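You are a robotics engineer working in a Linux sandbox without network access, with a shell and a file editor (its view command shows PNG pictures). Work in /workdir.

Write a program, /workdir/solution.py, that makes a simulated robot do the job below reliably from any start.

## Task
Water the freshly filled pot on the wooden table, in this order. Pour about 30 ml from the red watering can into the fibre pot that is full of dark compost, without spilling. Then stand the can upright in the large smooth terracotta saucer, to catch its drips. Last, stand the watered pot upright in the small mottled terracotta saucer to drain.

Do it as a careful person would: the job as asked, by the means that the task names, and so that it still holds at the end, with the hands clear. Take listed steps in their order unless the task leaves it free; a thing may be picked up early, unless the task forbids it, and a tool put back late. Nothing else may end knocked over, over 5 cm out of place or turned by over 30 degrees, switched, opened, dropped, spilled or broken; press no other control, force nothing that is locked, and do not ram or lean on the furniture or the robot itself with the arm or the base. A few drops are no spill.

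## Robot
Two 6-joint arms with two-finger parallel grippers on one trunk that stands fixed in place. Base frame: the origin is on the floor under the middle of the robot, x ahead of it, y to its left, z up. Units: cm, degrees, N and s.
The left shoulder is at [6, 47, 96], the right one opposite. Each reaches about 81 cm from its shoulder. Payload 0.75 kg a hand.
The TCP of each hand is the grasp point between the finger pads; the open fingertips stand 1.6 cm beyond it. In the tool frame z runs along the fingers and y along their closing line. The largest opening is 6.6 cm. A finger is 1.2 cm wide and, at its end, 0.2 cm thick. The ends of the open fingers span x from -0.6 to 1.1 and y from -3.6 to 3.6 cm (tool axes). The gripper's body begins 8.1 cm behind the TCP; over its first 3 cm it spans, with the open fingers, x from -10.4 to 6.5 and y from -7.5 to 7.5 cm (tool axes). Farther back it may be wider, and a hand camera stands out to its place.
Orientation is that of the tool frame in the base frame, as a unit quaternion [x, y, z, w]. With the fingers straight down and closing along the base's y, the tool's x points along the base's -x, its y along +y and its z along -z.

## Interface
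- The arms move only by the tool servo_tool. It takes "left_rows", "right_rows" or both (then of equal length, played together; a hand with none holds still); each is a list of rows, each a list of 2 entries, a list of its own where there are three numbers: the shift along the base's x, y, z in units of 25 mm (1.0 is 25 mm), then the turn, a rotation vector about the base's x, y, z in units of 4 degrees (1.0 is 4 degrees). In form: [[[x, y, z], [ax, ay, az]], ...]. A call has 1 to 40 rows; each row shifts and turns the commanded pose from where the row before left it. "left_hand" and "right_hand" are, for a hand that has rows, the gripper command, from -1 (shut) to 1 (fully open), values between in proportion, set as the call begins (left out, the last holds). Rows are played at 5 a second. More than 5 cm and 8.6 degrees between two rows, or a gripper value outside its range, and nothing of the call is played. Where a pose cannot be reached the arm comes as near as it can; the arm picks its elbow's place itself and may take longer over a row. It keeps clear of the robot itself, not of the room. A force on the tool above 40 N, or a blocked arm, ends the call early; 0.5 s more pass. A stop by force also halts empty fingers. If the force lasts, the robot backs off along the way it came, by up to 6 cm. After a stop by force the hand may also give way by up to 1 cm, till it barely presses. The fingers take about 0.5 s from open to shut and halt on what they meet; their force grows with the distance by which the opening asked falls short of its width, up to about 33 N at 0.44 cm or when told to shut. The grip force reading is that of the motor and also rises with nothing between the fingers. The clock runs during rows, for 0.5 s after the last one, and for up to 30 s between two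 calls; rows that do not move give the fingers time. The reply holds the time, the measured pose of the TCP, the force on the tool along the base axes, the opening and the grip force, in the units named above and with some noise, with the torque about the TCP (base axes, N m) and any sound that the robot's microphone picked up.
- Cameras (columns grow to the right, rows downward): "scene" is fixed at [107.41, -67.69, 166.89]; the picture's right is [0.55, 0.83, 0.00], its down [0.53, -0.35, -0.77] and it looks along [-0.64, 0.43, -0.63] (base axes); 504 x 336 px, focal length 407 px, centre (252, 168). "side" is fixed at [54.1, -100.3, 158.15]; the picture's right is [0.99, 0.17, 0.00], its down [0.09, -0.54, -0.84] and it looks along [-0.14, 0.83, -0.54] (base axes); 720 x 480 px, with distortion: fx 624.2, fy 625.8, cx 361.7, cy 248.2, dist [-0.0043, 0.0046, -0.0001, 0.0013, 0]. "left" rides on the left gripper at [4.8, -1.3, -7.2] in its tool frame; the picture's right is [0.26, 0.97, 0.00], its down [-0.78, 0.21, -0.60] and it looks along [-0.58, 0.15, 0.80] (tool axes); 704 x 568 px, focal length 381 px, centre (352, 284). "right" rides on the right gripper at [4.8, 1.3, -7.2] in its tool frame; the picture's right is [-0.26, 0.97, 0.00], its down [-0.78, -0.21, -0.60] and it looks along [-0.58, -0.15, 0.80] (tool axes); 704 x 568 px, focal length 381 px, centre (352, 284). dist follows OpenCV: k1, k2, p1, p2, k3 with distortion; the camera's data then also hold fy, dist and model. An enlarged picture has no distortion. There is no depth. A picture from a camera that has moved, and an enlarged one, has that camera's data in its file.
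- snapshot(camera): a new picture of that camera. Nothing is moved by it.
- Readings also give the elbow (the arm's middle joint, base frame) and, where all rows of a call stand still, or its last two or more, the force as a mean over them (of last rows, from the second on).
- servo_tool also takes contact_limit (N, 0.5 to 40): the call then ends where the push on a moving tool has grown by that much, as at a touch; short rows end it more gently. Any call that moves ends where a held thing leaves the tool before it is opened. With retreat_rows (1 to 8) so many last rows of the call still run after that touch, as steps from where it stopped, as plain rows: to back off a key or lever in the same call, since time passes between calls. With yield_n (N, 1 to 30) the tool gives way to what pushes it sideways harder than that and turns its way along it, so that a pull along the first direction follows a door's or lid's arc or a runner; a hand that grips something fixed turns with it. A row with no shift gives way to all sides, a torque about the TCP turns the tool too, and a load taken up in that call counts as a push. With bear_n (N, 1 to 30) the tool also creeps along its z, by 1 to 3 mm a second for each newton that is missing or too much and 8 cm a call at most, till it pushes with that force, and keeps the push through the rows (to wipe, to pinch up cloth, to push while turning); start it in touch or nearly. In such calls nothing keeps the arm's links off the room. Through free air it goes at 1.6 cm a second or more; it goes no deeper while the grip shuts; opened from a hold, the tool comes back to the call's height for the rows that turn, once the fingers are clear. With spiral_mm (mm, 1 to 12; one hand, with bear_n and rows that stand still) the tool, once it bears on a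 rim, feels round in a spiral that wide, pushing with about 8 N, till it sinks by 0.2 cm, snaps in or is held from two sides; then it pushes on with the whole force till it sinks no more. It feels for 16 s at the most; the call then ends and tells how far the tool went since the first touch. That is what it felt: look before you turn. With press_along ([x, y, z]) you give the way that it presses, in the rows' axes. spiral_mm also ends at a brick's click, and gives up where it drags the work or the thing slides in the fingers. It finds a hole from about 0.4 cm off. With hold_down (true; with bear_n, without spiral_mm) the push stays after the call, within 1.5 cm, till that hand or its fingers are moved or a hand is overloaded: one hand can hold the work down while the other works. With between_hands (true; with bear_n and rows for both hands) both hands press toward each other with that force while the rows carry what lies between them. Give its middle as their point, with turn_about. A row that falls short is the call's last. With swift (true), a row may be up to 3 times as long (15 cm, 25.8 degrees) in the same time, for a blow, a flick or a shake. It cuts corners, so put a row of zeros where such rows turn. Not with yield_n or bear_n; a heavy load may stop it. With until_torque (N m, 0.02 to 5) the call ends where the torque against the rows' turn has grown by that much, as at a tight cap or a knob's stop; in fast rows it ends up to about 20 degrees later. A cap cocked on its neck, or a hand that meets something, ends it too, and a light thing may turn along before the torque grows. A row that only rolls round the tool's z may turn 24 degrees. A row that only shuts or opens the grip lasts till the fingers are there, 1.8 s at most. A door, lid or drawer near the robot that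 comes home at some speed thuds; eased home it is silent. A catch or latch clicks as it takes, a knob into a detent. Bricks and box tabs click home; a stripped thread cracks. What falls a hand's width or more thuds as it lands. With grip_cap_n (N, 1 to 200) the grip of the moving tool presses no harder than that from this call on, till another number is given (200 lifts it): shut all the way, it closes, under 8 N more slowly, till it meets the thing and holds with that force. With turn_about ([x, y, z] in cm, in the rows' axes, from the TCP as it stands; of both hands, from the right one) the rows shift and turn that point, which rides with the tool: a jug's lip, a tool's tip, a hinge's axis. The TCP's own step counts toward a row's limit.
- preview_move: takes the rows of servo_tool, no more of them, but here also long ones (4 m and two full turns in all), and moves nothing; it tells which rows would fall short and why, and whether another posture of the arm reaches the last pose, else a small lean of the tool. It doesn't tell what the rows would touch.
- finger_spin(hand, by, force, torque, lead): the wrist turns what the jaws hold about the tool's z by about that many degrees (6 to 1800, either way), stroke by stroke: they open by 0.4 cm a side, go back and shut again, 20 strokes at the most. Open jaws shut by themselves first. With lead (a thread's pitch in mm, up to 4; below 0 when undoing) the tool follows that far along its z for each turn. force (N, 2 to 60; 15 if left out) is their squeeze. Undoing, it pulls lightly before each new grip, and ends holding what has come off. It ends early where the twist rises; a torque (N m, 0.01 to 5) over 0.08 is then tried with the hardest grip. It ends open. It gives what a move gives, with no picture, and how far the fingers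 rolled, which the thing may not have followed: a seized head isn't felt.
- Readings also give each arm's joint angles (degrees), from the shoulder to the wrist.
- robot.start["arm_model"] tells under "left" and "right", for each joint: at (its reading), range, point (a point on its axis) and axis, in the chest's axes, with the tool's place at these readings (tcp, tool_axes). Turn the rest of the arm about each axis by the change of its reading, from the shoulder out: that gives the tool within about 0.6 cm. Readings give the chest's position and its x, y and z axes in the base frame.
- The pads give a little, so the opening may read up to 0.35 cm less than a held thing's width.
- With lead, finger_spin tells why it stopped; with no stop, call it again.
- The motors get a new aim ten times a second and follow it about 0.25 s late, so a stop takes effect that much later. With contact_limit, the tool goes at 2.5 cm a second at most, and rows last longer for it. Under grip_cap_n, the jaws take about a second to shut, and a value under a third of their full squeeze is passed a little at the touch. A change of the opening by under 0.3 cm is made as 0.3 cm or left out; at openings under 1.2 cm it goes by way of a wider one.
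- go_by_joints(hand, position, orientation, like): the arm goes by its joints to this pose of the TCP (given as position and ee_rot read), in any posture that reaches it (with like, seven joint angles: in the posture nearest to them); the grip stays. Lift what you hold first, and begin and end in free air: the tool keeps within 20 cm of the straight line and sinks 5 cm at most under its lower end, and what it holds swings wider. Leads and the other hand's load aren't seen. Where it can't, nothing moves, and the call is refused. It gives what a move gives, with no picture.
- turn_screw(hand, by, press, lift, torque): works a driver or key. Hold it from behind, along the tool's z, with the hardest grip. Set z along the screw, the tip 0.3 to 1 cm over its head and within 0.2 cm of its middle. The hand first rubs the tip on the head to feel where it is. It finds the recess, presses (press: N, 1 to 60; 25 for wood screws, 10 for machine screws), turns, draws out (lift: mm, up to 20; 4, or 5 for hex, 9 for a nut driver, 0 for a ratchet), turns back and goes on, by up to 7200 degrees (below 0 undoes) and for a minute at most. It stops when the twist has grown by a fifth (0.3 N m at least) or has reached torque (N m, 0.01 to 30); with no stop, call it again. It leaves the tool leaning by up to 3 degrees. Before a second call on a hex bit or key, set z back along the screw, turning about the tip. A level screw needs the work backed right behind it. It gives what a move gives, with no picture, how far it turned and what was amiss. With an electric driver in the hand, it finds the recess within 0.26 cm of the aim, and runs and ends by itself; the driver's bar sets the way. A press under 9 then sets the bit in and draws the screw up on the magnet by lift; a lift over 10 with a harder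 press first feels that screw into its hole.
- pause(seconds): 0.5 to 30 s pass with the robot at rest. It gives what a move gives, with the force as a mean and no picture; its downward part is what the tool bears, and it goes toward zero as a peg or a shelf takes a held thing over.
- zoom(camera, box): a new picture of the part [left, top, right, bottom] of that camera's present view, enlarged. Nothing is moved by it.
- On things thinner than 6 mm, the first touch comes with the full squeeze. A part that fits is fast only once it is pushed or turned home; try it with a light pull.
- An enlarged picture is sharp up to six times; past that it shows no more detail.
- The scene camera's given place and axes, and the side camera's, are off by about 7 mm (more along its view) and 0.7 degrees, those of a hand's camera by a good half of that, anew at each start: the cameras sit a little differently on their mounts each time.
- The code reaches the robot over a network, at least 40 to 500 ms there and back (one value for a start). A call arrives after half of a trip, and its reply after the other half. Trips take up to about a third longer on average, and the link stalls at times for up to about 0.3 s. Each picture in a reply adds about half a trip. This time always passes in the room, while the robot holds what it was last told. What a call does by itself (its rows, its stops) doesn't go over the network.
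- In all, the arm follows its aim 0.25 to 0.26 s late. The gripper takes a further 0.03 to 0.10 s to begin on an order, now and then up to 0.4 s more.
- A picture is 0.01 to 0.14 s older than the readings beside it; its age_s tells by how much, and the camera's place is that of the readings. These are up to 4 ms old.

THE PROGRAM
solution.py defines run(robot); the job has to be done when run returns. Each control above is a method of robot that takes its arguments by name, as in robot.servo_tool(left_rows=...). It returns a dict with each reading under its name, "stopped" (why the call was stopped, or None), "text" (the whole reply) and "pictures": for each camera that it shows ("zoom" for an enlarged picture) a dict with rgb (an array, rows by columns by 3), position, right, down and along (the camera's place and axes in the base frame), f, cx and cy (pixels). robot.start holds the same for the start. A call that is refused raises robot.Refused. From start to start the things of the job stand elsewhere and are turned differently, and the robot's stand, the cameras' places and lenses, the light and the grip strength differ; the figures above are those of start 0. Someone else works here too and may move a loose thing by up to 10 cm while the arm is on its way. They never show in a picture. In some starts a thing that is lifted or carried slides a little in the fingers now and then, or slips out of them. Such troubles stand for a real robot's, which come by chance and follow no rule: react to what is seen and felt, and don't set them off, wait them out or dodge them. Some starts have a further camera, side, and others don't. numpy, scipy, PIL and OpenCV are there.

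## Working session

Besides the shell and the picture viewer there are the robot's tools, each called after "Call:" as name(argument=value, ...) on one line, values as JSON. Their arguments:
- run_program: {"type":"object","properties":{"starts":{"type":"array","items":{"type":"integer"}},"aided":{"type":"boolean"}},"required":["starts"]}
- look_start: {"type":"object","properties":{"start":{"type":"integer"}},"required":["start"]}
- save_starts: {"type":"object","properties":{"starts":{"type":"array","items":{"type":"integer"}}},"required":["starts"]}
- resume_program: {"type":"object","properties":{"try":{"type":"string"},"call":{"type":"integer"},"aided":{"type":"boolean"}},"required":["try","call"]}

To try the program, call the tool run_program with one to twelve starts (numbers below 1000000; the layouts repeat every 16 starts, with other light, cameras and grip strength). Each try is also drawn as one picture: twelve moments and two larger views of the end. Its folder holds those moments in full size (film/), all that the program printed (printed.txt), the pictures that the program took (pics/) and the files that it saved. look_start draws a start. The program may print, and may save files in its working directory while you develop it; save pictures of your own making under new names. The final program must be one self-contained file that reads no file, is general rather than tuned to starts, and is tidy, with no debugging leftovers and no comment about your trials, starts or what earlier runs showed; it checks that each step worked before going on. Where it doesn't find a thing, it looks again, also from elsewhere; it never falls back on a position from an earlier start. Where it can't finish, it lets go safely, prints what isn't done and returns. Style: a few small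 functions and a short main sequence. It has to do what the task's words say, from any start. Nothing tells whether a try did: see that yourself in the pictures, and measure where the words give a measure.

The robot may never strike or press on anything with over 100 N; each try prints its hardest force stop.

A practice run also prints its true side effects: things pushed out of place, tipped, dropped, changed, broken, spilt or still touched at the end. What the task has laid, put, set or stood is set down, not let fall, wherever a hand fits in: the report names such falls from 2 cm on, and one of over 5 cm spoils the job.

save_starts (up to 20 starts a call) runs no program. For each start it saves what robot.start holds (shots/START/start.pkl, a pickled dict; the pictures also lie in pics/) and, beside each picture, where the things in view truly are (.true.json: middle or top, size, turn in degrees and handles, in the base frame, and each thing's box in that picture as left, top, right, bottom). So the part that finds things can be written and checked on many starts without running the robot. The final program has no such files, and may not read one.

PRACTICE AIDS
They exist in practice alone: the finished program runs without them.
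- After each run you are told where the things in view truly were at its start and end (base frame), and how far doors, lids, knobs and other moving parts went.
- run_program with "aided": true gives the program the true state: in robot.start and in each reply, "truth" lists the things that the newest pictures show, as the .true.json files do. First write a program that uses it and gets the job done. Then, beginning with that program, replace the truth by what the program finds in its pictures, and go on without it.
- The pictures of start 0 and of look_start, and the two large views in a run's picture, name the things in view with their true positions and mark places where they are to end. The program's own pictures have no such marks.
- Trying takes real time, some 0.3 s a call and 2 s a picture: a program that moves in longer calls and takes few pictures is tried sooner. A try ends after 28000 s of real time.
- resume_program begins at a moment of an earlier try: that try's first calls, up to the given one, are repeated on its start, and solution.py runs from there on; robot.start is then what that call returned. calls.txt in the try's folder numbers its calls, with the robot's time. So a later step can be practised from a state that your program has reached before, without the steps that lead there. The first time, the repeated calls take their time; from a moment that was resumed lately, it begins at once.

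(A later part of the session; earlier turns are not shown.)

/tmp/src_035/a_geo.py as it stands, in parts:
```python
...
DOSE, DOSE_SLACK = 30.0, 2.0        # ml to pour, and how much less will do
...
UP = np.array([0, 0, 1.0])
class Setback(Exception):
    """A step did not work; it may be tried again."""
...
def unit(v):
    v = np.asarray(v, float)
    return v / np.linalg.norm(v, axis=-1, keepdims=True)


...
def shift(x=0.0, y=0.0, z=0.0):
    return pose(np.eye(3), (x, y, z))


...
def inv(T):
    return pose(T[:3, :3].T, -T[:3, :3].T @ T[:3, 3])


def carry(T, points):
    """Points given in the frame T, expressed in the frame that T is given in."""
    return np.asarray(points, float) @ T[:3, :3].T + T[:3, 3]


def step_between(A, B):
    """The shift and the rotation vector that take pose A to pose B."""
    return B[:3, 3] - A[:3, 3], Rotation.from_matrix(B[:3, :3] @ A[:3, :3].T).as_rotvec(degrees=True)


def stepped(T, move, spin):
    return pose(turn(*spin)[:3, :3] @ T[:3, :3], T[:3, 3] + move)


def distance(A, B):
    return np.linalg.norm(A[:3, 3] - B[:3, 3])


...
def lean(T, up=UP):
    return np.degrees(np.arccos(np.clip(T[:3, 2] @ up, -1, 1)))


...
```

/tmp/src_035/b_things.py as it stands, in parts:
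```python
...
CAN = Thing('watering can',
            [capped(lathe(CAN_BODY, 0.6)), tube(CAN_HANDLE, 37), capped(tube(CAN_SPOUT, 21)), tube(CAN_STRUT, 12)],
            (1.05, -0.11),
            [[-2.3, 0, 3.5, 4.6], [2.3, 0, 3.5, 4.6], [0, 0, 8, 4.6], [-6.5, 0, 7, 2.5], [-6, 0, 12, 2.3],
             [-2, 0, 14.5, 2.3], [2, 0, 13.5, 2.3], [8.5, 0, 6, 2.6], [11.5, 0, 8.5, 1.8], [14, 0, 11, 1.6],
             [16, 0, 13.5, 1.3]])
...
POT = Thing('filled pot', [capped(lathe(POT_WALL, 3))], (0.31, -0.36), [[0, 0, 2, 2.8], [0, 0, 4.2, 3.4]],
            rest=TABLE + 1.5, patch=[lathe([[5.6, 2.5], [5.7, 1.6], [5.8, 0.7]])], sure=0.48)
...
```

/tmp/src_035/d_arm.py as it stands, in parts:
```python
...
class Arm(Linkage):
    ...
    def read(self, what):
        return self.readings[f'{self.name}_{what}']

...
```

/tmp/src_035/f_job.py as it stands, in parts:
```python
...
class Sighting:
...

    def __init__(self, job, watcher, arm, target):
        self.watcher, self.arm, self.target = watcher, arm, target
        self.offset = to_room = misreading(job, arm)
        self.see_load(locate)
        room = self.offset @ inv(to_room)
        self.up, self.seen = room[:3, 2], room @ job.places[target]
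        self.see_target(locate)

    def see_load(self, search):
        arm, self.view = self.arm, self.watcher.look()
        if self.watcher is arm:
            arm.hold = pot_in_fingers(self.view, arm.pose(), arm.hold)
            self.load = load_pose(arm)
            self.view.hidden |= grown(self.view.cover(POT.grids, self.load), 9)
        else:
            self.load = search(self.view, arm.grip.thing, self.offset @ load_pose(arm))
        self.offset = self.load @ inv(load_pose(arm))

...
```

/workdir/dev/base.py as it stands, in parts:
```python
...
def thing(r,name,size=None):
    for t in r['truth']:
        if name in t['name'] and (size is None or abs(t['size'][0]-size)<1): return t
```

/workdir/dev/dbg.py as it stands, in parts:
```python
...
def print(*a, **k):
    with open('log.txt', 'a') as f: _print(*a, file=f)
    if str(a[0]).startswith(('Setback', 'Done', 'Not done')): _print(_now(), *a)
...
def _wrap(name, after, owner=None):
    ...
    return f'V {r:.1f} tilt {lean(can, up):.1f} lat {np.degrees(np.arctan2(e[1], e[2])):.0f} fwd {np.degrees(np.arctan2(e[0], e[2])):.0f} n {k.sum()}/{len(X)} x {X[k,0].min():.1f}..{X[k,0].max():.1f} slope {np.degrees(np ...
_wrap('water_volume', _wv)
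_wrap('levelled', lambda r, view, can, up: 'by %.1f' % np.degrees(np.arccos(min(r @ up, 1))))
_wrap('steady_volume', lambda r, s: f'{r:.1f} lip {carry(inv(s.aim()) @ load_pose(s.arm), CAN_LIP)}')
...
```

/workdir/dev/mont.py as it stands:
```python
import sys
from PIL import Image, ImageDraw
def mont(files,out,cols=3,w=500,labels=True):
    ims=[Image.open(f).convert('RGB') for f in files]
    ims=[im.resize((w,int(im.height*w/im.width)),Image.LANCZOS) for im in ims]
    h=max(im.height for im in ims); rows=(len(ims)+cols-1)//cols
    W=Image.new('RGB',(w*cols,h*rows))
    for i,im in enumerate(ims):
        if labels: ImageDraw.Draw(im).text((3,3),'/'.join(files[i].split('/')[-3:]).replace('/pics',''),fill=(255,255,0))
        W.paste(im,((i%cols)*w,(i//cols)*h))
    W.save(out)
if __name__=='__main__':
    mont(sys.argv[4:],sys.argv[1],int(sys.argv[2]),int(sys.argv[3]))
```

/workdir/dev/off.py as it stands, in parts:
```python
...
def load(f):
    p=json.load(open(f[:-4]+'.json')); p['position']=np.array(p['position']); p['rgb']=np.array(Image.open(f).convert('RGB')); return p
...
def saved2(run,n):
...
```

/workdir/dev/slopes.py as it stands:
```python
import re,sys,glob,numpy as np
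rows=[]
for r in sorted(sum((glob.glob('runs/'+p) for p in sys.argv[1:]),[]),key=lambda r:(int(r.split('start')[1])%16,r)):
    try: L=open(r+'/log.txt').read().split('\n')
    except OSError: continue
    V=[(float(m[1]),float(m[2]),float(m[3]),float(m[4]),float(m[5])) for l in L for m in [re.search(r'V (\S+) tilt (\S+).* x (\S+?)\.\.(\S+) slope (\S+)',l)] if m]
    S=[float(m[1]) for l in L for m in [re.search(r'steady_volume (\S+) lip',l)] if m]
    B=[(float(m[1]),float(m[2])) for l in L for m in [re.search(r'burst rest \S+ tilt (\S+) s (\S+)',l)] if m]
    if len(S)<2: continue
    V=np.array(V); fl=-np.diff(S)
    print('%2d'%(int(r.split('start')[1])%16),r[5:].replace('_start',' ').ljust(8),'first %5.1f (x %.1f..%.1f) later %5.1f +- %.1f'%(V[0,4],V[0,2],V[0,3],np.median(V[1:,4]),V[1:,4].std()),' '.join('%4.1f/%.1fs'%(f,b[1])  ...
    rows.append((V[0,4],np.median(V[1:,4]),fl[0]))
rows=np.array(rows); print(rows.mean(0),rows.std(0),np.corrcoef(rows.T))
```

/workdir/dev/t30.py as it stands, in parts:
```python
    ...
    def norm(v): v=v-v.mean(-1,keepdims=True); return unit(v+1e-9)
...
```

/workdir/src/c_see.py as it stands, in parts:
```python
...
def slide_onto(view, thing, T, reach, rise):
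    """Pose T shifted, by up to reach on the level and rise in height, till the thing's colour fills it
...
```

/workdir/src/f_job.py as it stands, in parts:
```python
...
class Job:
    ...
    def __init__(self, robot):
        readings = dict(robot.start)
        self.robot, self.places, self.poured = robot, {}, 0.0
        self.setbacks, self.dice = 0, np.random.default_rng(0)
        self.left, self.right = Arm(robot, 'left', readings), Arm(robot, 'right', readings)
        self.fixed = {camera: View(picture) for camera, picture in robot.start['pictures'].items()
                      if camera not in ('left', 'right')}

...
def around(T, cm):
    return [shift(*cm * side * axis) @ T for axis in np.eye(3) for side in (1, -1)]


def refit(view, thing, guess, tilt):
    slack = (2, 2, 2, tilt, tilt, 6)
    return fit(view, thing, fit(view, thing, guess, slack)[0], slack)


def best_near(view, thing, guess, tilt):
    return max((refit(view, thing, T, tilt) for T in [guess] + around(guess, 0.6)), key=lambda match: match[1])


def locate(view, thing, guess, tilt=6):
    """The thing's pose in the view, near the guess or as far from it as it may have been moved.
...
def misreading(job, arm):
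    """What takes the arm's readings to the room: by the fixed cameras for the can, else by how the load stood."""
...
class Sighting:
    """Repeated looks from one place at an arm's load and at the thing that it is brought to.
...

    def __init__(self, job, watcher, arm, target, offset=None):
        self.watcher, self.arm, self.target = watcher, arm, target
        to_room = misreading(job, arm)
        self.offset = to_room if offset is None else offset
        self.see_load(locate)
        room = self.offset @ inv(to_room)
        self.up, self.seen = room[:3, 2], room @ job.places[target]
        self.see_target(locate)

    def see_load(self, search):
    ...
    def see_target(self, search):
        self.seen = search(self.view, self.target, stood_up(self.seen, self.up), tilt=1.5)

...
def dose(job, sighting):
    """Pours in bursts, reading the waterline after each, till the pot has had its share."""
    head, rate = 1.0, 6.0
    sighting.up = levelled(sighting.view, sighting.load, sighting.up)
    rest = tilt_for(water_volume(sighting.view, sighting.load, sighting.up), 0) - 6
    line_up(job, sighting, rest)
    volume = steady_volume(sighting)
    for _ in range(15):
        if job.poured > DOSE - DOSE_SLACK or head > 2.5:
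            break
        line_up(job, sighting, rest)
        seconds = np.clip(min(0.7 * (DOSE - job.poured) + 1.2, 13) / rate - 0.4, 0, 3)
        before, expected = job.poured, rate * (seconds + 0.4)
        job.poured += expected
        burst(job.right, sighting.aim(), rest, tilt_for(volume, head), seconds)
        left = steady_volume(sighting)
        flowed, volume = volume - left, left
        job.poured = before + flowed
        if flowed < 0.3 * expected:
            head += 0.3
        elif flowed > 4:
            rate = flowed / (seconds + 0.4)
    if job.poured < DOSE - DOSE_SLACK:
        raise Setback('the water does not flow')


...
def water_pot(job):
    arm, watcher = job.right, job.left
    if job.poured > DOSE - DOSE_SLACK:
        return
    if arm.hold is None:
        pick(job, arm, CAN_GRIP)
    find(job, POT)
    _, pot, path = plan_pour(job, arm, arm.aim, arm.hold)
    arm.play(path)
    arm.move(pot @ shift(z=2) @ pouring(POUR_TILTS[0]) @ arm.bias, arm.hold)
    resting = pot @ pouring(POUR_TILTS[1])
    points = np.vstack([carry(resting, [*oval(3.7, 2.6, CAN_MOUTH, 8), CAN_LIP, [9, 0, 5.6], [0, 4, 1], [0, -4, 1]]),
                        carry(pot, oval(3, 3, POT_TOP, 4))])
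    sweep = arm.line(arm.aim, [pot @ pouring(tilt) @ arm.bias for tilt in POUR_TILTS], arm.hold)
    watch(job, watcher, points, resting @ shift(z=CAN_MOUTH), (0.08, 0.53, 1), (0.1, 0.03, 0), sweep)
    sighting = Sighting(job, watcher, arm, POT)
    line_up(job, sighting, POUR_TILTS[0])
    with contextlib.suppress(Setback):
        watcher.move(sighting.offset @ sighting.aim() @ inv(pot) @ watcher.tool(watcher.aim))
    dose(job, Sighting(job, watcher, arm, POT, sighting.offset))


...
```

View /workdir/my/a.png

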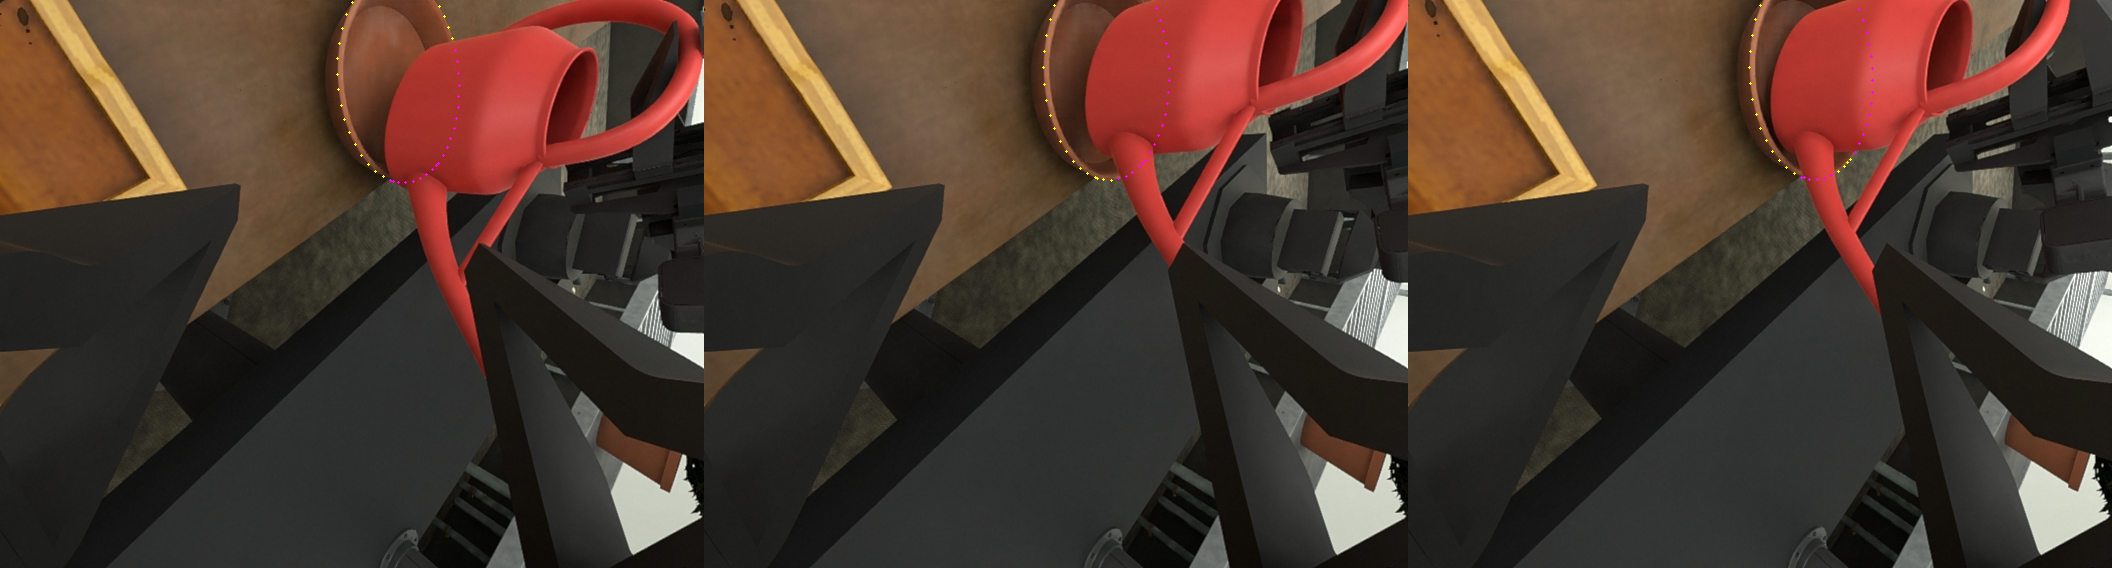

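```bash
cd /workdir; python3 - <<'EOF'
def sub(f, a, b):
    s=open(f).read(); assert s.count(a)==1,(f,a,s.count(a)); open(f,'w').write(s.replace(a,b))
sub('src/f_job.py','''    def __init__(self, job, watcher, arm, target, offset=None):
        self.watcher, self.arm, self.target = watcher, arm, target
        to_room = misreading(job, arm)
        self.offset = to_room if offset is None else offset
        self.see_load(locate)
        room = self.offset @ inv(to_room)
        self.up, self.seen = room[:3, 2], room @ job.places[target]
        self.see_target(locate)
''','''    def __init__(self, job, watcher, arm, target):
        self.watcher, self.arm, self.target = watcher, arm, target
        self.offset, self.up, self.seen = misreading(job, arm), UP, job.places[target]
        self.first_look()

    def first_look(self):
        """The load tells how the room lies from a new place, unless the target then clearly leans."""
        before = self.offset
        self.see_load(locate)
        change = self.offset @ inv(before)
        self.up, self.seen = change[:3, :3] @ self.up, change @ self.seen
        with contextlib.suppress(Setback):
            self.seen = locate(self.view, self.target, self.seen)
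        if lean(self.seen, self.up) > 3.5:
            self.up = self.seen[:3, 2]
        self.see_target(locate)
''')
sub('src/f_job.py','''    dose(job, Sighting(job, watcher, arm, POT, sighting.offset))''','''    sighting.first_look()
    dose(job, sighting)''')
sub('src/f_job.py','min(0.7 * (DOSE - job.poured) + 1.2, 13)','min(0.5 * (DOSE - job.poured) + 1.7, 12)')
s=open('/workdir/dev/dbg.py').read()
s=s.replace("_wrap('water_volume', _wv)","_wrap('water_volume', _wv)\n_wrap('first_look', lambda r, s: f'up {s.up} lean {lean(s.seen, s.up):.1f} own {s.up.base is not None}', Sighting)")
open('/workdir/dev/dbg.py','w').write(s)
EOF
./mk.sh nofix; grep -n "Sighting\|first_look\|levelled\|water_volume" dev/fake.py
```

```text
22:def water_volume(*a): return W['V']
```

Call:
run_program(starts=[189,203,194,200,205,219])

```text
start 189: the program ran to its end; ended at 233 s after 160 calls; force stops 0; side effects: none; picture: runs/037_start189/film.png
truly, at the start (base frame, cm): small watering can middle [62.0, -25.3, 93.3], turned 90.0 degrees; filled fibre pot middle [58.7, 5.4, 89.5], turned 136.0 degrees; plant saucer middle [48.8, -22.6, 86.4], turned -1.0 degrees; plant saucer middle [60.0, 23.0, 86.0], turned 90.0 degrees; plant mister trigger middle [47.3, -89.5, 103.0], turned to -0.0 degrees (shut 0.0, open 20.0); wooden plant label middle [47.9, 19.6, 85.7], turned 165.0 degrees; wooden plant label middle [48.0, 19.6, 85.5], turned 165.0 degrees; wooden plant label middle [47.9, 19.6, 85.3], turned 165.0 degrees; wooden plant label middle [47.9, 19.6, 85.1], turned 166.0 degrees; plant mister middle [50.0, -88.0, 96.2], turned 30.0 degrees; wooden pot tamper middle [47.0, 35.0, 88.3], turned 90.0 degrees; bamboo tray middle [61.6, 5.4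, 86.1], turned 92.0 degrees
truly, at the end (base frame, cm): small watering can middle [52.6, -24.9, 94.1], turned 152.0 degrees; filled fibre pot middle [59.5, 22.9, 88.5], turned 165.0 degrees; plant saucer middle [48.8, -22.6, 86.4], turned -1.0 degrees; plant saucer middle [60.0, 23.0, 86.0], turned 90.0 degrees; wooden pot tamper middle [47.0, 35.0, 88.3], turned 90.0 degrees; empty fibre pot middle [47.5, 45.0, 87.9], turned 150.0 degrees; wooden plant label middle [47.9, 19.6, 85.7], turned 165.0 degrees; wooden plant label middle [48.0, 19.6, 85.5], turned 165.0 degrees; wooden plant label middle [47.9, 19.6, 85.3], turned 165.0 degrees; wooden plant label middle [47.9, 19.6, 85.1], turned 166.0 degrees; lid middle [61.5, 52.5, 90.6], turned 90.0 degrees; jar of coriander seed middle [61.5, 52.5, 87.9], turned 90.0 degrees; steel seed scoop middle [65.5, 33.5, 85.4], turned -5.0 degrees
truly, parts that move: plant mister trigger turns from 0 (shut) to 20 (open) degrees: -0 at the start, -0 to -0 on the way, -0 at the end
 233.4 Done: 28 ml poured, and the can and the pot stand in their saucers.

start 203: the program ran to its end; ended at 344 s after 237 calls; force stops 0; side effects: none; picture: runs/037_start203/film.png
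truly, at the start (base frame, cm): small watering can middle [54.3, -14.9, 93.3], turned -103.0 degrees; filled fibre pot middle [48.7, 10.4, 89.5], turned 136.0 degrees; plant saucer middle [37.2, -19.2, 86.4], turned -85.0 degrees; plant saucer middle [52.5, 28.2, 86.0], turned -101.0 degrees; plant mister middle [40.0, -83.0, 96.2], turned 30.0 degrees; wooden plant label middle [37.9, 24.6, 85.7], turned 165.0 degrees; wooden plant label middle [38.0, 24.6, 85.5], turned 165.0 degrees; wooden plant label middle [37.9, 24.6, 85.3], turned 165.0 degrees; wooden plant label middle [37.9, 24.6, 85.1], turned 166.0 degrees; bamboo tray middle [51.6, 10.4, 86.1], turned 92.0 degrees; wooden pot tamper middle [37.0, 40.0, 88.3], turned 90.0 degrees; bowl of vermiculite middle [57.0, -80.0, 87.5], turned 90.0 degrees
truly, at the end (base frame, cm): small watering can middle [35.9, -14.9, 94.1], turned -75.0 degrees; filled fibre pot middle [52.0, 28.2, 88.5], turned 146.0 degrees; plant saucer middle [37.2, -19.2, 86.4], turned -85.0 degrees; plant saucer middle [52.5, 28.2, 86.0], turned -101.0 degrees; wooden pot tamper middle [37.0, 40.0, 88.3], turned 90.0 degrees; empty fibre pot middle [37.5, 50.0, 87.9], turned 150.0 degrees; wooden plant label middle [37.9, 24.6, 85.7], turned 165.0 degrees; kitchen roll middle [41.0, 66.0, 96.5], turned 90.0 degrees; lid middle [51.5, 57.5, 90.6], turned 90.0 degrees; steel seed scoop middle [55.5, 38.5, 85.4], turned -5.0 degrees; empty fibre pot middle [61.5, -35.0, 87.9], turned 130.0 degrees; jar of coriander seed middle [51.5, 57.5, 87.9], turned 90.0 degrees; plant label marked coriander middle [61.0, 50.0, 85.1], turned 102.0 degrees; bamboo tray middle [51.6, 10.4, 86.1], turned 92.0 degrees
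  47.0 Setback: the watering can does not show where it should.
  69.1 Setback: the watering can does not show where it should.
  91.9 Setback: the watering can does not show where it should.
 344.3 Done: 30 ml poured, and the can and the pot stand in their saucers.

start 194: the program ran to its end; ended at 265 s after 169 calls; force stops 0; side effects: none; picture: runs/037_start194/film.png
truly, at the start (base frame, cm): small watering can middle [66.9, -24.9, 93.3], turned -85.0 degrees; filled fibre pot middle [53.7, 0.5, 89.5], turned 136.0 degrees; plant saucer middle [42.4, -20.1, 86.4], turned 164.0 degrees; plant saucer middle [57.3, 19.3, 86.0], turned -164.0 degrees; wooden plant label middle [42.9, 14.6, 85.7], turned 165.0 degrees; wooden plant label middle [43.0, 14.6, 85.5], turned 165.0 degrees; wooden plant label middle [42.9, 14.6, 85.3], turned 165.0 degrees; wooden plant label middle [42.9, 14.6, 85.1], turned 166.0 degrees; plant mister trigger middle [42.4, -94.5, 103.0], turned to -0.0 degrees (shut 0.0, open 20.0); wooden pot tamper middle [42.0, 30.0, 88.3], turned 90.0 degrees; plant mister middle [45.0, -93.0, 96.2], turned 30.0 degrees; bamboo tray middle [56.6, 0.5, 86.1], turned 92.0 degrees; empty fibre pot middle [42.5, 40.0, 87.9], turned 150.0 degrees
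truly, at the end (base frame, cm): small watering can middle [38.4, -20.7, 94.1], turned 7.0 degrees; filled fibre pot middle [57.4, 19.5, 88.5], turned 151.0 degrees; plant saucer middle [42.4, -20.1, 86.4], turned 164.0 degrees; plant saucer middle [57.3, 19.3, 86.0], turned -164.0 degrees; kitchen roll middle [46.0, 56.0, 96.5], turned 90.0 degrees; empty fibre pot middle [42.5, 40.0, 87.9], turned 150.0 degrees; wooden pot tamper middle [42.0, 30.0, 88.3], turned 90.0 degrees; lid middle [56.5, 47.5, 90.6], turned 90.0 degrees; jar of coriander seed middle [56.5, 47.5, 87.9], turned 90.0 degrees; wooden plant label middle [42.9, 14.6, 85.7], turned 165.0 degrees; wooden plant label middle [43.0, 14.6, 85.5], turned 165.0 degrees; wooden plant label middle [42.9, 14.6, 85.3], turned 165.0 degrees; wooden plant label middle [42.9, 14.6, 85.1], turned 166.0 degrees; steel seed scoop middle [60.5, 28.5, 85.4], turned -5.0 degrees
truly, parts that move: plant mister trigger turns from 0 (shut) to 20 (open) degrees: -0 at the start, -0 to -0 on the way, -0 at the end
 264.9 Done: 28 ml poured, and the can and the pot stand in their saucers.

start 200: the program ran to its end; ended at 274 s after 166 calls; force stops 0; side effects: none; picture: runs/037_start200/film.png
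truly, at the start (base frame, cm): small watering can middle [52.0, -20.3, 93.3], turned 90.0 degrees; filled fibre pot middle [48.7, 10.4, 89.5], turned 136.0 degrees; plant saucer middle [38.8, -8.9, 86.4], turned 0.0 degrees; plant saucer middle [53.7, 28.2, 86.0], turned -6.0 degrees; wooden plant label middle [37.9, 24.6, 85.7], turned 165.0 degrees; wooden plant label middle [38.0, 24.6, 85.5], turned 165.0 degrees; wooden plant label middle [37.9, 24.6, 85.3], turned 165.0 degrees; wooden plant label middle [37.9, 24.6, 85.1], turned 166.0 degrees; wooden pot tamper middle [37.0, 40.0, 88.3], turned 90.0 degrees; bamboo tray middle [51.6, 10.4, 86.1], turned 92.0 degrees; empty fibre pot middle [37.5, 50.0, 87.9], turned 150.0 degrees; steel seed scoop middle [55.5, 38.5, 85.4], turned -5.0 degrees
truly, at the end (base frame, cm): small watering can middle [43.3, -8.2, 94.1], turned -168.0 degrees; filled fibre pot middle [53.7, 28.0, 88.5], turned 151.0 degrees; plant saucer middle [38.8, -8.9, 86.4], turned 0.0 degrees; plant saucer middle [53.7, 28.2, 86.0], turned -6.0 degrees; wooden pot tamper middle [37.0, 40.0, 88.3], turned 90.0 degrees; empty fibre pot middle [37.5, 50.0, 87.9], turned 150.0 degrees; wooden plant label middle [37.9, 24.6, 85.7], turned 165.0 degrees; kitchen roll middle [41.0, 66.0, 96.5], turned 90.0 degrees; lid middle [51.5, 57.5, 90.6], turned 90.0 degrees; steel seed scoop middle [55.5, 38.5, 85.4], turned -5.0 degrees; empty fibre pot middle [61.5, -35.0, 87.9], turned 130.0 degrees; jar of coriander seed middle [51.5, 57.5, 87.9], turned 90.0 degrees; bamboo tray middle [51.6, 10.4, 86.1], turned 92.0 degrees; plant label marked coriander middle [61.0, 50.0, 85.1], turned 102.0 degrees
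 273.9 Done: 30 ml poured, and the can and the pot stand in their saucers.

start 205: the program ran to its end; ended at 289 s after 162 calls; force stops 0; side effects: none; picture: runs/037_start205/film.png
truly, at the start (base frame, cm): small watering can middle [62.0, -25.3, 93.3], turned 90.0 degrees; filled fibre pot middle [58.7, 5.4, 89.5], turned 136.0 degrees; plant saucer middle [48.8, -22.6, 86.4], turned -1.0 degrees; plant saucer middle [60.0, 23.0, 86.0], turned 90.0 degrees; wooden plant label middle [47.9, 19.6, 85.7], turned 165.0 degrees; wooden plant label middle [48.0, 19.6, 85.5], turned 165.0 degrees; wooden plant label middle [47.9, 19.6, 85.3], turned 165.0 degrees; wooden plant label middle [47.9, 19.6, 85.1], turned 166.0 degrees; wooden pot tamper middle [47.0, 35.0, 88.3], turned 90.0 degrees; bamboo tray middle [61.6, 5.4, 86.1], turned 92.0 degrees
truly, at the end (base frame, cm): small watering can middle [52.8, -24.6, 94.1], turned 155.0 degrees; filled fibre pot middle [59.5, 22.8, 88.5], turned 163.0 degrees; plant saucer middle [48.8, -22.6, 86.4], turned -1.0 degrees; plant saucer middle [60.0, 23.0, 86.0], turned 90.0 degrees; wooden pot tamper middle [47.0, 35.0, 88.3], turned 90.0 degrees; empty fibre pot middle [47.5, 45.0, 87.9], turned 150.0 degrees; kitchen roll middle [51.0, 61.0, 96.5], turned 90.0 degrees; wooden plant label middle [47.9, 19.6, 85.7], turned 165.0 degrees; wooden plant label middle [48.0, 19.6, 85.5], turned 165.0 degrees; wooden plant label middle [47.9, 19.6, 85.3], turned 165.0 degrees; wooden plant label middle [47.9, 19.6, 85.1], turned 166.0 degrees; lid middle [61.5, 52.5, 90.6], turned 90.0 degrees; jar of coriander seed middle [61.5, 52.5, 87.9], turned 90.0 degrees; steel seed scoop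 middle [65.5, 33.5, 85.4], turned -5.0 degrees
 289.2 Done: 30 ml poured, and the can and the pot stand in their saucers.

start 219: the program ran to its end; ended at 239 s after 152 calls; force stops 0; side effects: none; picture: runs/037_start219/film.png
truly, at the start (base frame, cm): small watering can middle [54.3, -14.9, 93.3], turned -103.0 degrees; filled fibre pot middle [48.7, 10.4, 89.5], turned 136.0 degrees; plant saucer middle [37.2, -19.2, 86.4], turned -85.0 degrees; plant saucer middle [52.5, 28.2, 86.0], turned -101.0 degrees; plant mister trigger middle [37.3, -84.5, 103.0], turned to -0.0 degrees (shut 0.0, open 20.0); wooden plant label middle [37.9, 24.6, 85.7], turned 165.0 degrees; wooden plant label middle [38.0, 24.6, 85.5], turned 165.0 degrees; plant mister middle [40.0, -83.0, 96.2], turned 30.0 degrees; wooden plant label middle [37.9, 24.6, 85.3], turned 165.0 degrees; wooden plant label middle [37.9, 24.6, 85.1], turned 166.0 degrees; bamboo tray middle [51.6, 10.4, 86.1], turned 92.0 degrees; wooden pot tamper middle [37.0, 40.0, 88.3], turned 90.0 degrees; bowl of vermiculite middle [57.0, -80.0, 87.5], turned 90.0 degrees; empty fibre pot middle [37.5, 50.0, 87.9], turned 150.0 degrees; steel seed scoop middle [55.5, 38.5, 85.4], turned -5.0 degrees
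truly, at the end (base frame, cm): small watering can middle [35.9, -14.9, 94.1], turned -74.0 degrees; filled fibre pot middle [51.7, 28.3, 88.5], turned 151.0 degrees; plant saucer middle [37.2, -19.2, 86.4], turned -85.0 degrees; plant saucer middle [52.5, 28.2, 86.0], turned -101.0 degrees; wooden pot tamper middle [37.0, 40.0, 88.3], turned 90.0 degrees; empty fibre pot middle [37.5, 50.0, 87.9], turned 150.0 degrees; wooden plant label middle [37.9, 24.6, 85.7], turned 165.0 degrees; kitchen roll middle [41.0, 66.0, 96.5], turned 90.0 degrees; lid middle [51.5, 57.5, 90.6], turned 90.0 degrees; steel seed scoop middle [55.5, 38.5, 85.4], turned -5.0 degrees; empty fibre pot middle [61.5, -35.0, 87.9], turned 130.0 degrees; jar of coriander seed middle [51.5, 57.5, 87.9], turned 90.0 degrees; plant label marked coriander middle [61.0, 50.0, 85.1], turned 102.0 degrees; bamboo tray middle [51.6, 10.4, 86.1], turned 92.0 degrees
truly, parts that move: plant mister trigger turns from 0 (shut) to 20 (open) degrees: -0 at the start, -0 to -0 on the way, -0 at the end
 238.7 Done: 29 ml poured, and the can and the pot stand in their saucers.
```

```bash
cd /workdir; python3 dev/slopes.py '037*'; grep -E "levelled|first_look" runs/037*/log.txt | cut -c1-120; sed -n 11,40p runs/037_start203/log.txt | cut -c1-150; f=$(grep -B1 Setback runs/037_start203/log.txt | grep -o 'see#[0-9]*' | cut -c5- | awk '{printf "runs/037_start203/v%03d.jpg ",$1}'); python3 dev/mont.py my/a.png 3 600 $f
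```

```text
 2 037 194  first   0.9 (x -4.5..-1.2) later   1.5 +- 0.5  2.8/1.6s  9.0/1.6s 11.1/2.0s  3.3/0.8s  1.9/0.4s sum 28
 8 037 200  first   0.5 (x -4.4..0.3) later   0.4 +- 0.2  1.5/1.6s  5.8/1.6s 11.9/3.0s  5.7/1.6s  5.2/1.1s sum 30
11 037 203  first   0.1 (x -4.7..-0.7) later   0.0 +- 0.3  3.8/1.6s -0.3/1.6s  6.8/1.6s 12.8/3.0s  2.9/1.0s  3.5/0.6s sum 30
11 037 219  first   1.4 (x -4.5..-1.4) later   1.1 +- 0.4  7.4/1.6s 14.3/2.9s  7.5/0.9s sum 29
13 037 189  first   0.3 (x -4.0..0.8) later   0.2 +- 0.2  0.1/1.6s  5.6/1.6s  7.9/3.0s  8.2/3.0s  6.5/2.0s sum 28
13 037 205  first  -0.3 (x -3.8..1.3) later  -0.2 +- 0.1 -0.7/1.6s  4.3/1.6s  8.1/3.0s  6.2/3.0s 12.1/3.0s sum 30
[0.48333333 0.48333333 2.48333333] [0.54898897 0.59628479 2.67046604] [[1.         0.8901345  0.80128037]
 [0.8901345  1.         0.60218161]
 [0.80128037 0.60218161 1.        ]]
runs/037_start189/log.txt:  54.2 first_look up [0.07 0.08 0.99] lean 0.6 own True
runs/037_start189/log.txt:  63.8 first_look up [0.07 0.08 0.99] lean 0.6 own False
runs/037_start189/log.txt:  63.8 levelled by 0.0
runs/037_start189/log.txt: 146.3 first_look up [0.07 0.07 1.  ] lean 0.0 own True
runs/037_start189/log.txt: 209.0 first_look up [-0.01  0.11  0.99] lean 2.7 own False
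runs/037_start194/log.txt:  58.9 first_look up [-0.07 -0.05  1.  ] lean 0.0 own True
runs/037_start194/log.txt:  74.6 first_look up [-0.07 -0.05  1.  ] lean 0.7 own False
runs/037_start194/log.txt:  74.6 levelled by 0.0
runs/037_start194/log.txt: 164.2 first_look up [-0.07 -0.02  1.  ] lean 0.0 own True
runs/037_start194/log.txt: 237.6 first_look up [-0.06 -0.04  1.  ] lean 0.6 own False
runs/037_start200/log.txt:  71.4 first_look up [-0.03 -0.08  1.  ] lean 0.2 own True
runs/037_start200/log.txt:  80.0 first_look up [-0.03 -0.08  1.  ] lean 0.6 own False
runs/037_start200/log.txt:  80.0 levelled by 0.0
runs/037_start200/log.txt: 180.1 first_look up [-0.09 -0.02  1.  ] lean 0.0 own True
runs/037_start200/log.txt: 246.0 first_look up [-0.04 -0.04  1.  ] lean 1.3 own False
runs/037_start203/log.txt:  47.0 first_look FAILS the watering can does not show where it should
runs/037_start203/log.txt:  69.1 first_look FAILS the watering can does not show where it should
runs/037_start203/log.txt:  91.9 first_look FAILS the watering can does not show where it should
runs/037_start203/log.txt: 162.9 first_look up [0.13 0.09 0.99] lean 0.0 own True
runs/037_start203/log.txt: 171.3 first_look up [0.13 0.09 0.99] lean 0.3 own False
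runs/037_start203/log.txt: 171.3 levelled by 0.0
runs/037_start203/log.txt: 260.2 first_look up [0.1  0.11 0.99] lean 3.2 own False
runs/037_start203/log.txt: 319.5 first_look up [0.01 0.12 0.99] lean 0.9 own False
runs/037_start205/log.txt:  71.5 first_look up [0.06 0.08 0.99] lean 0.3 own True
runs/037_start205/log.txt:  79.9 first_look up [0.06 0.08 0.99] lean 0.1 own False
runs/037_start205/log.txt:  79.9 levelled by 0.0
runs/037_start205/log.txt: 184.9 first_look up [0.07 0.08 0.99] lean 0.0 own True
runs/037_start205/log.txt: 259.6 first_look up [0.   0.12 0.99] lean 1.8 own False
runs/037_start219/log.txt:  64.5 first_look up [0.12 0.1  0.99] lean 1.2 own False
runs/037_start219/log.txt:  74.1 first_look up [0.12 0.1  0.99] lean 1.9 own False
runs/037_start219/log.txt:  74.1 levelled by 0.0
runs/037_start219/log.txt: 144.9 first_look up [0.12 0.09 0.99] lean 1.6 own False
runs/037_start219/log.txt: 210.5 first_look up [0.03 0.12 0.99] lean 0.3 own False
  36.0 pick width 0.7 force 33.4 tool in thing [-3.23 -0.2  15.7 ] ypr [179.4  18.2 -88.8] bias [0.  0.  0.2] ypr [-0.  -2.5  3.4] mount [ 0.23 -0.11 
  36.0 find filled pot [49.67  9.97] 0 [0.77, 0.21, 0.24, 0.83, 0.26, 0.34, 0.82, 0.71]
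  47.0 watch [ -43.   -2.   90.  -31.   41. -102.] eye [ 8. 15. 29.]
  47.0   see#32 waterin [ 47.68 -13.51  90.59] ypr [ 79.4  18.6 -15.6] 0.58/28 off 2.9 d 41 L
  47.0 first_look FAILS the watering can does not show where it should
Setback: the watering can does not show where it should.
  58.3 find filled pot [49.67  9.96] 0 [0.75, 0.42, 0.23, 0.82, 0.42, 0.2, 0.8, 0.73]
  69.1 watch [ -48.   10.   69.  -12.   54. -113.] eye [ 5. 14. 28.]
  69.1   see#37 waterin [ 52.73 -12.81  89.22] ypr [105.7  21.4   5. ] 0.53/28 off 3.2 d 40 L
  69.1 first_look FAILS the watering can does not show where it should
Setback: the watering can does not show where it should.
  80.6 find filled pot [49.67  9.97] 0 [0.78, 0.43, 0.16, 0.76, 0.4, 0.44, 0.69, 0.81]
  91.9 watch [-34. -11.  93. -51.  51. -83.] eye [ 8. 19. 35.]
  91.9   see#42 waterin [ 44.32 -14.66  90.78] ypr [84.8 22.6  3.5] 0.55/28 off 3.5 d 50 L
  91.9 first_look FAILS the watering can does not show where it should
Setback: the watering can does not show where it should.
 118.1 set_down [ 53.48 -19.27  85.2 ] ypr [75.7 -2.5  3.4]
 123.3 find watering can [ 54.28 -20.18] 77 [0.87, 0.73, 0.83, 0.89, 0.43, 0.89, 0.9, 0.9]
 123.3 plan_grasp [-2.9  0.  15.8] ypr [-180.   16.  -90.] q [ 65.  15. 120. -99.  81.  62.]
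 130.8   see#47 waterin [ 53.78 -20.44  84.69] ypr [75.2 -3.7  2.2] 0.90/18 off 0.6 d 15 L
 133.7   see#48 waterin [ 53.75 -20.42  84.93] ypr [74.9 -3.7  2.2] 0.94/15 off 0.2 d 12 T
 136.2   see#49 waterin [ 53.73 -20.22  85.07] ypr [74.8 -3.7  2.3] 0.96/15 off 0.2 d 9 T
 142.5   see#50 waterin [ 53.8  -20.02  85.19] ypr [75.  -3.7  1.9] 0.77/15 off 0.3 d 4 T
 151.1 pick width 0.69 force 33.0 tool in thing [-3.12 -0.5  15.84] ypr [179.9  16.7 -90. ] bias [0.   0.   0.19] ypr [-0.  -3.7  1.9] mount [ 0.23 -0
 151.1 find filled pot [49.68  9.93] 0 [0.76, 0.4, 0.16, 0.78, 0.49, 0.4, 0.83, 0.75]
 162.9 watch [ -48.   -8.   91.  -11.   36. -119.] eye [ 7. 17. 32.]
 162.9   see#55 waterin [ 47.16 -14.37  93.22] ypr [99.4 23.8  9.6] 0.90/28 off 3.6 d 41 L
 162.9   see#55 filled  [43.79  8.52 86.2 ] ypr [ 5.7  8.  -4.6] 0.90/18 off 3.2 d 41 L
 162.9   see#55 filled  [43.79  8.52 86.2 ] ypr [ 5.8  8.  -4.6] 0.90/18 off 0.0 d 41 L
 162.9 first_look up [0.13 0.09 0.99] lean 0.0 own TrueTraceback (most recent call last):
  File "/workdir/dev/mont.py", line 13, in <module>
    mont(sys.argv[4:],sys.argv[1],int(sys.argv[2]),int(sys.argv[3]))
    ~~~~^^^^^^^^^^^^^^^^^^^^^^^^^^^^^^^^^^^^^^^^^^^^^^^^^^^^^^^^^^^^
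  File "/workdir/dev/mont.py", line 6, in mont
    h=max(im.height for im in ims); rows=(len(ims)+cols-1)//cols
ValueError: max() iterable argument is empty
```

View /workdir/my/a.png

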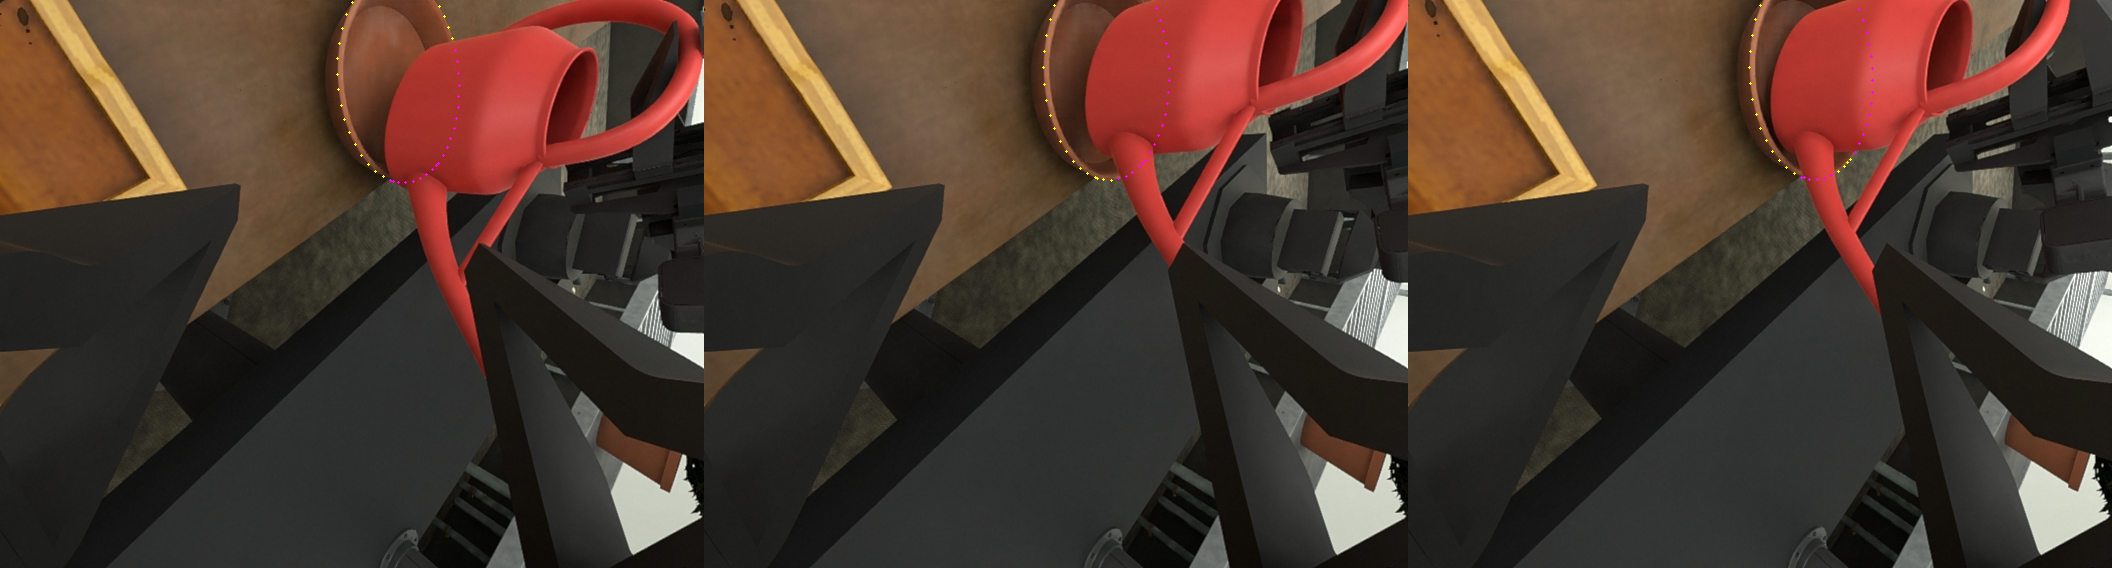

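```bash
cd /workdir; python3 dev/mont.py my/a.png 3 600 runs/037_start203/v0{32,37,42}.jpg runs/036_start189/v0{84,89}.jpg runs/035_start203/v030.jpg
```

```text
(no output)
```

View /workdir/my/a.png

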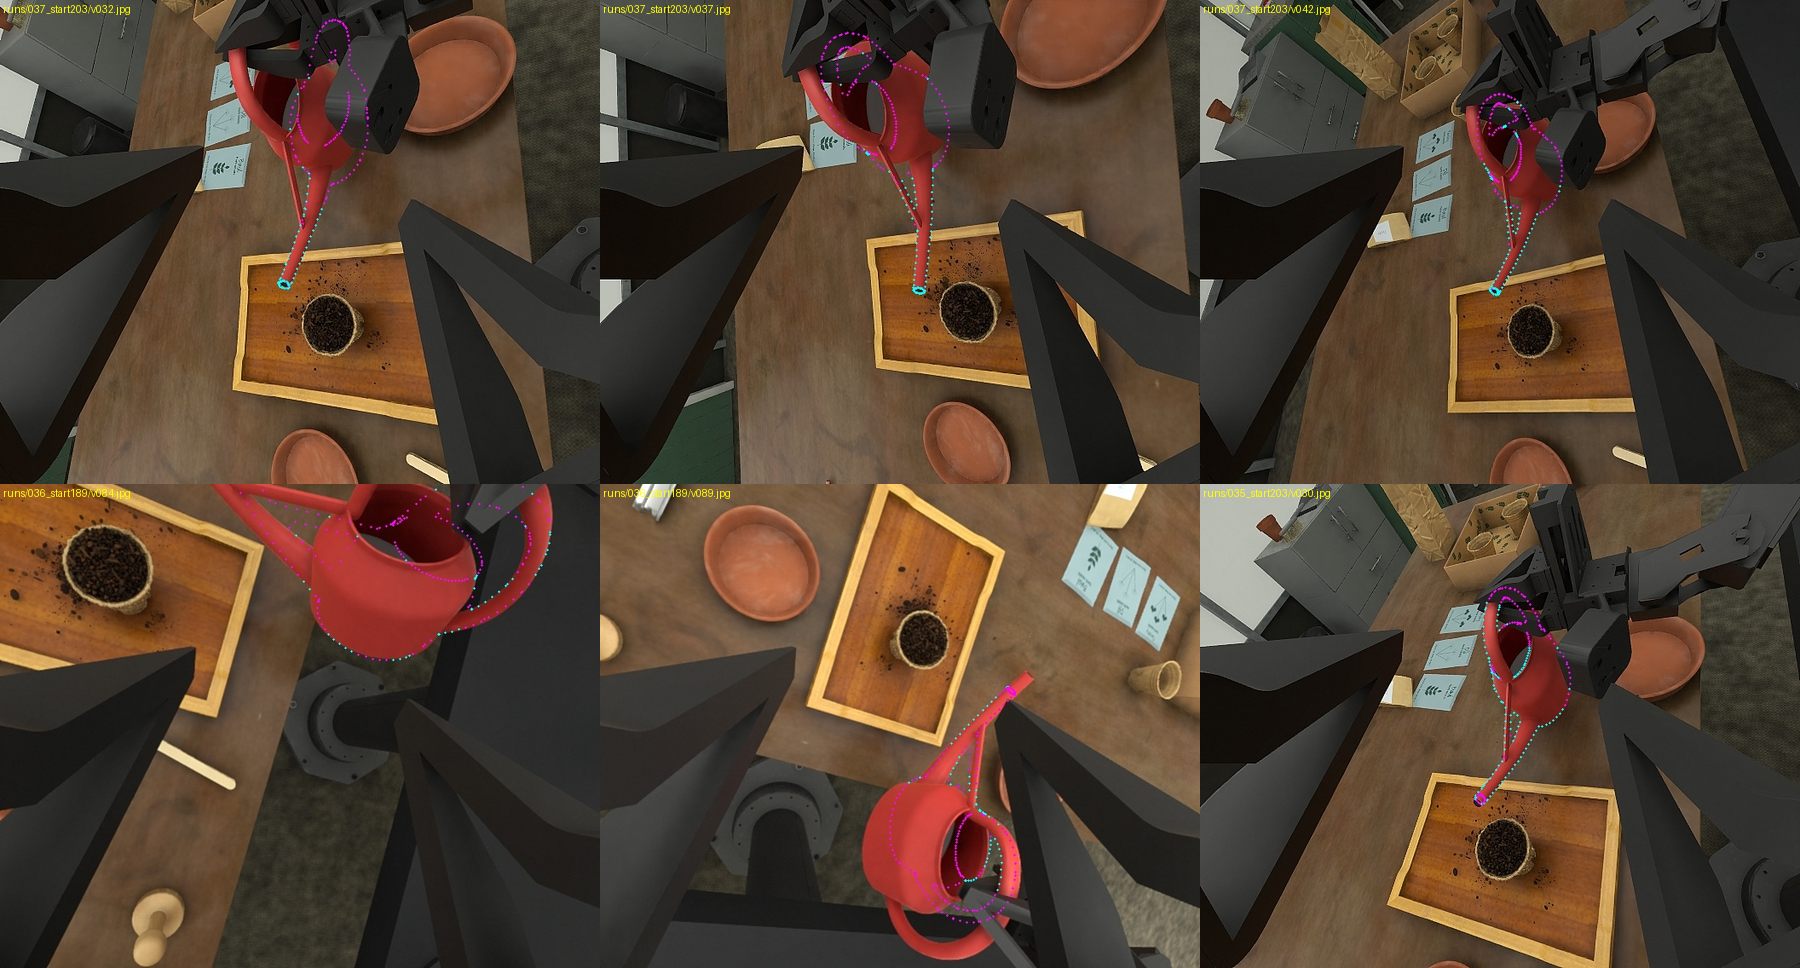

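```bash
cd /workdir; cat > dev/t54.py <<'EOF'
exec(open('/workdir/dev/off.py').read())
MODE=sys.argv[1]
def starts(view, thing, guess):
    slid = slide_onto(view, thing, guess, 11, 6 if 'rise' in MODE else 3)[0]
    yield from [guess, slid] + around(slid, 2) + around(guess, 2)
    if 'ray' in MODE:
        ray = unit(carry(slid, thing.middle) - view.eye)
        for cm in (-3, -6, 3, -9, 6):
            T = slide_onto(view, thing, shift(*cm * ray) @ slid, 3, 1)[0]
            yield T
            if 'more' in MODE: yield from around(T, 1.5)
def locate(view, thing, guess, tilt=6):
    best, best_score = None, thing.sure
    for count, T in enumerate(starts(view, thing, guess)):
        T, score = refit(view, thing, T, tilt)
        score -= 0.03 * min(distance(T, guess), 3)
        if score > best_score:
            best, best_score = T, score
        if count and best_score > thing.sure + 0.12:
            break
    if best is None:
        raise Setback(f'the {thing.name} does not show where it should')
    return best_near(view, thing, best, tilt)
t0=time.time()
for run,n in [('037_start203',32),('037_start203',37),('037_start203',42),('036_start189',84),('036_start189',89),('035_start203',30)]:
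    v,d=saved2(run,n); G=d[CAN][0]
    try: R,s=locate(v,CAN,G); print(run,n,'%.2f'%s,np.concatenate(step_between(G,R)).round(1),'depth %.1f'%(np.linalg.norm(carry(R,CAN.middle)-v.eye)-np.linalg.norm(carry(G,CAN.middle)-v.eye)))
    except Setback: print(run,n,'none')
g=np.random.default_rng(1); res=[]
for d in sorted(glob.glob('runs/035*')+glob.glob('runs/037*')):
    run=d[5:]; L=pickle.load(open(d+'/log.pkl','rb')); seen=set()
    for (n0,a,_,T,_),(n,b,_,_,_) in zip(L,L[1:]):
        if n0!=n or 'can' not in a or b in seen: continue
        seen.add(b); v,_=saved2(run,n)
        for k in range(2):
            Q=stepped(T@shift(*CAN.middle),6*unit(g.normal(size=3)),11*unit(g.normal(size=3)))@shift(*-CAN.middle)
            try: e=distance(locate(v,CAN,Q)[0],T)
            except Setback: e=np.nan
            res.append(e)
r=np.array(res); print(MODE,len(r),'none',np.isnan(r).sum(),'wrong',(r>1).sum(),'t %.0f'%(time.time()-t0))
EOF
(python3 dev/t54.py base > /tmp/a.txt &  python3 dev/t54.py ray > /tmp/b.txt; wait); cat /tmp/a.txt /tmp/b.txt
```

```text
037_start203 32 none
037_start203 37 none
037_start203 42 none
036_start189 84 none
036_start189 89 none
035_start203 30 none
base 72 none 13 wrong 0 t 64
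037_start203 32 none
037_start203 37 0.91 [-1.6 -1.3  0.  -9.7  7.   6.1] depth 0.2
037_start203 42 0.90 [-2.9 -2.2  2.  -9.   8.4  4.3] depth -0.8
036_start189 84 none
036_start189 89 0.99 [  0.6  -3.7   3.4  -5.    5.6 -15.8] depth 0.5
035_start203 30 0.91 [-3.1 -3.2  0.7 -6.   8.4  1.9] depth 0.5
ray 72 none 4 wrong 0 t 76
```

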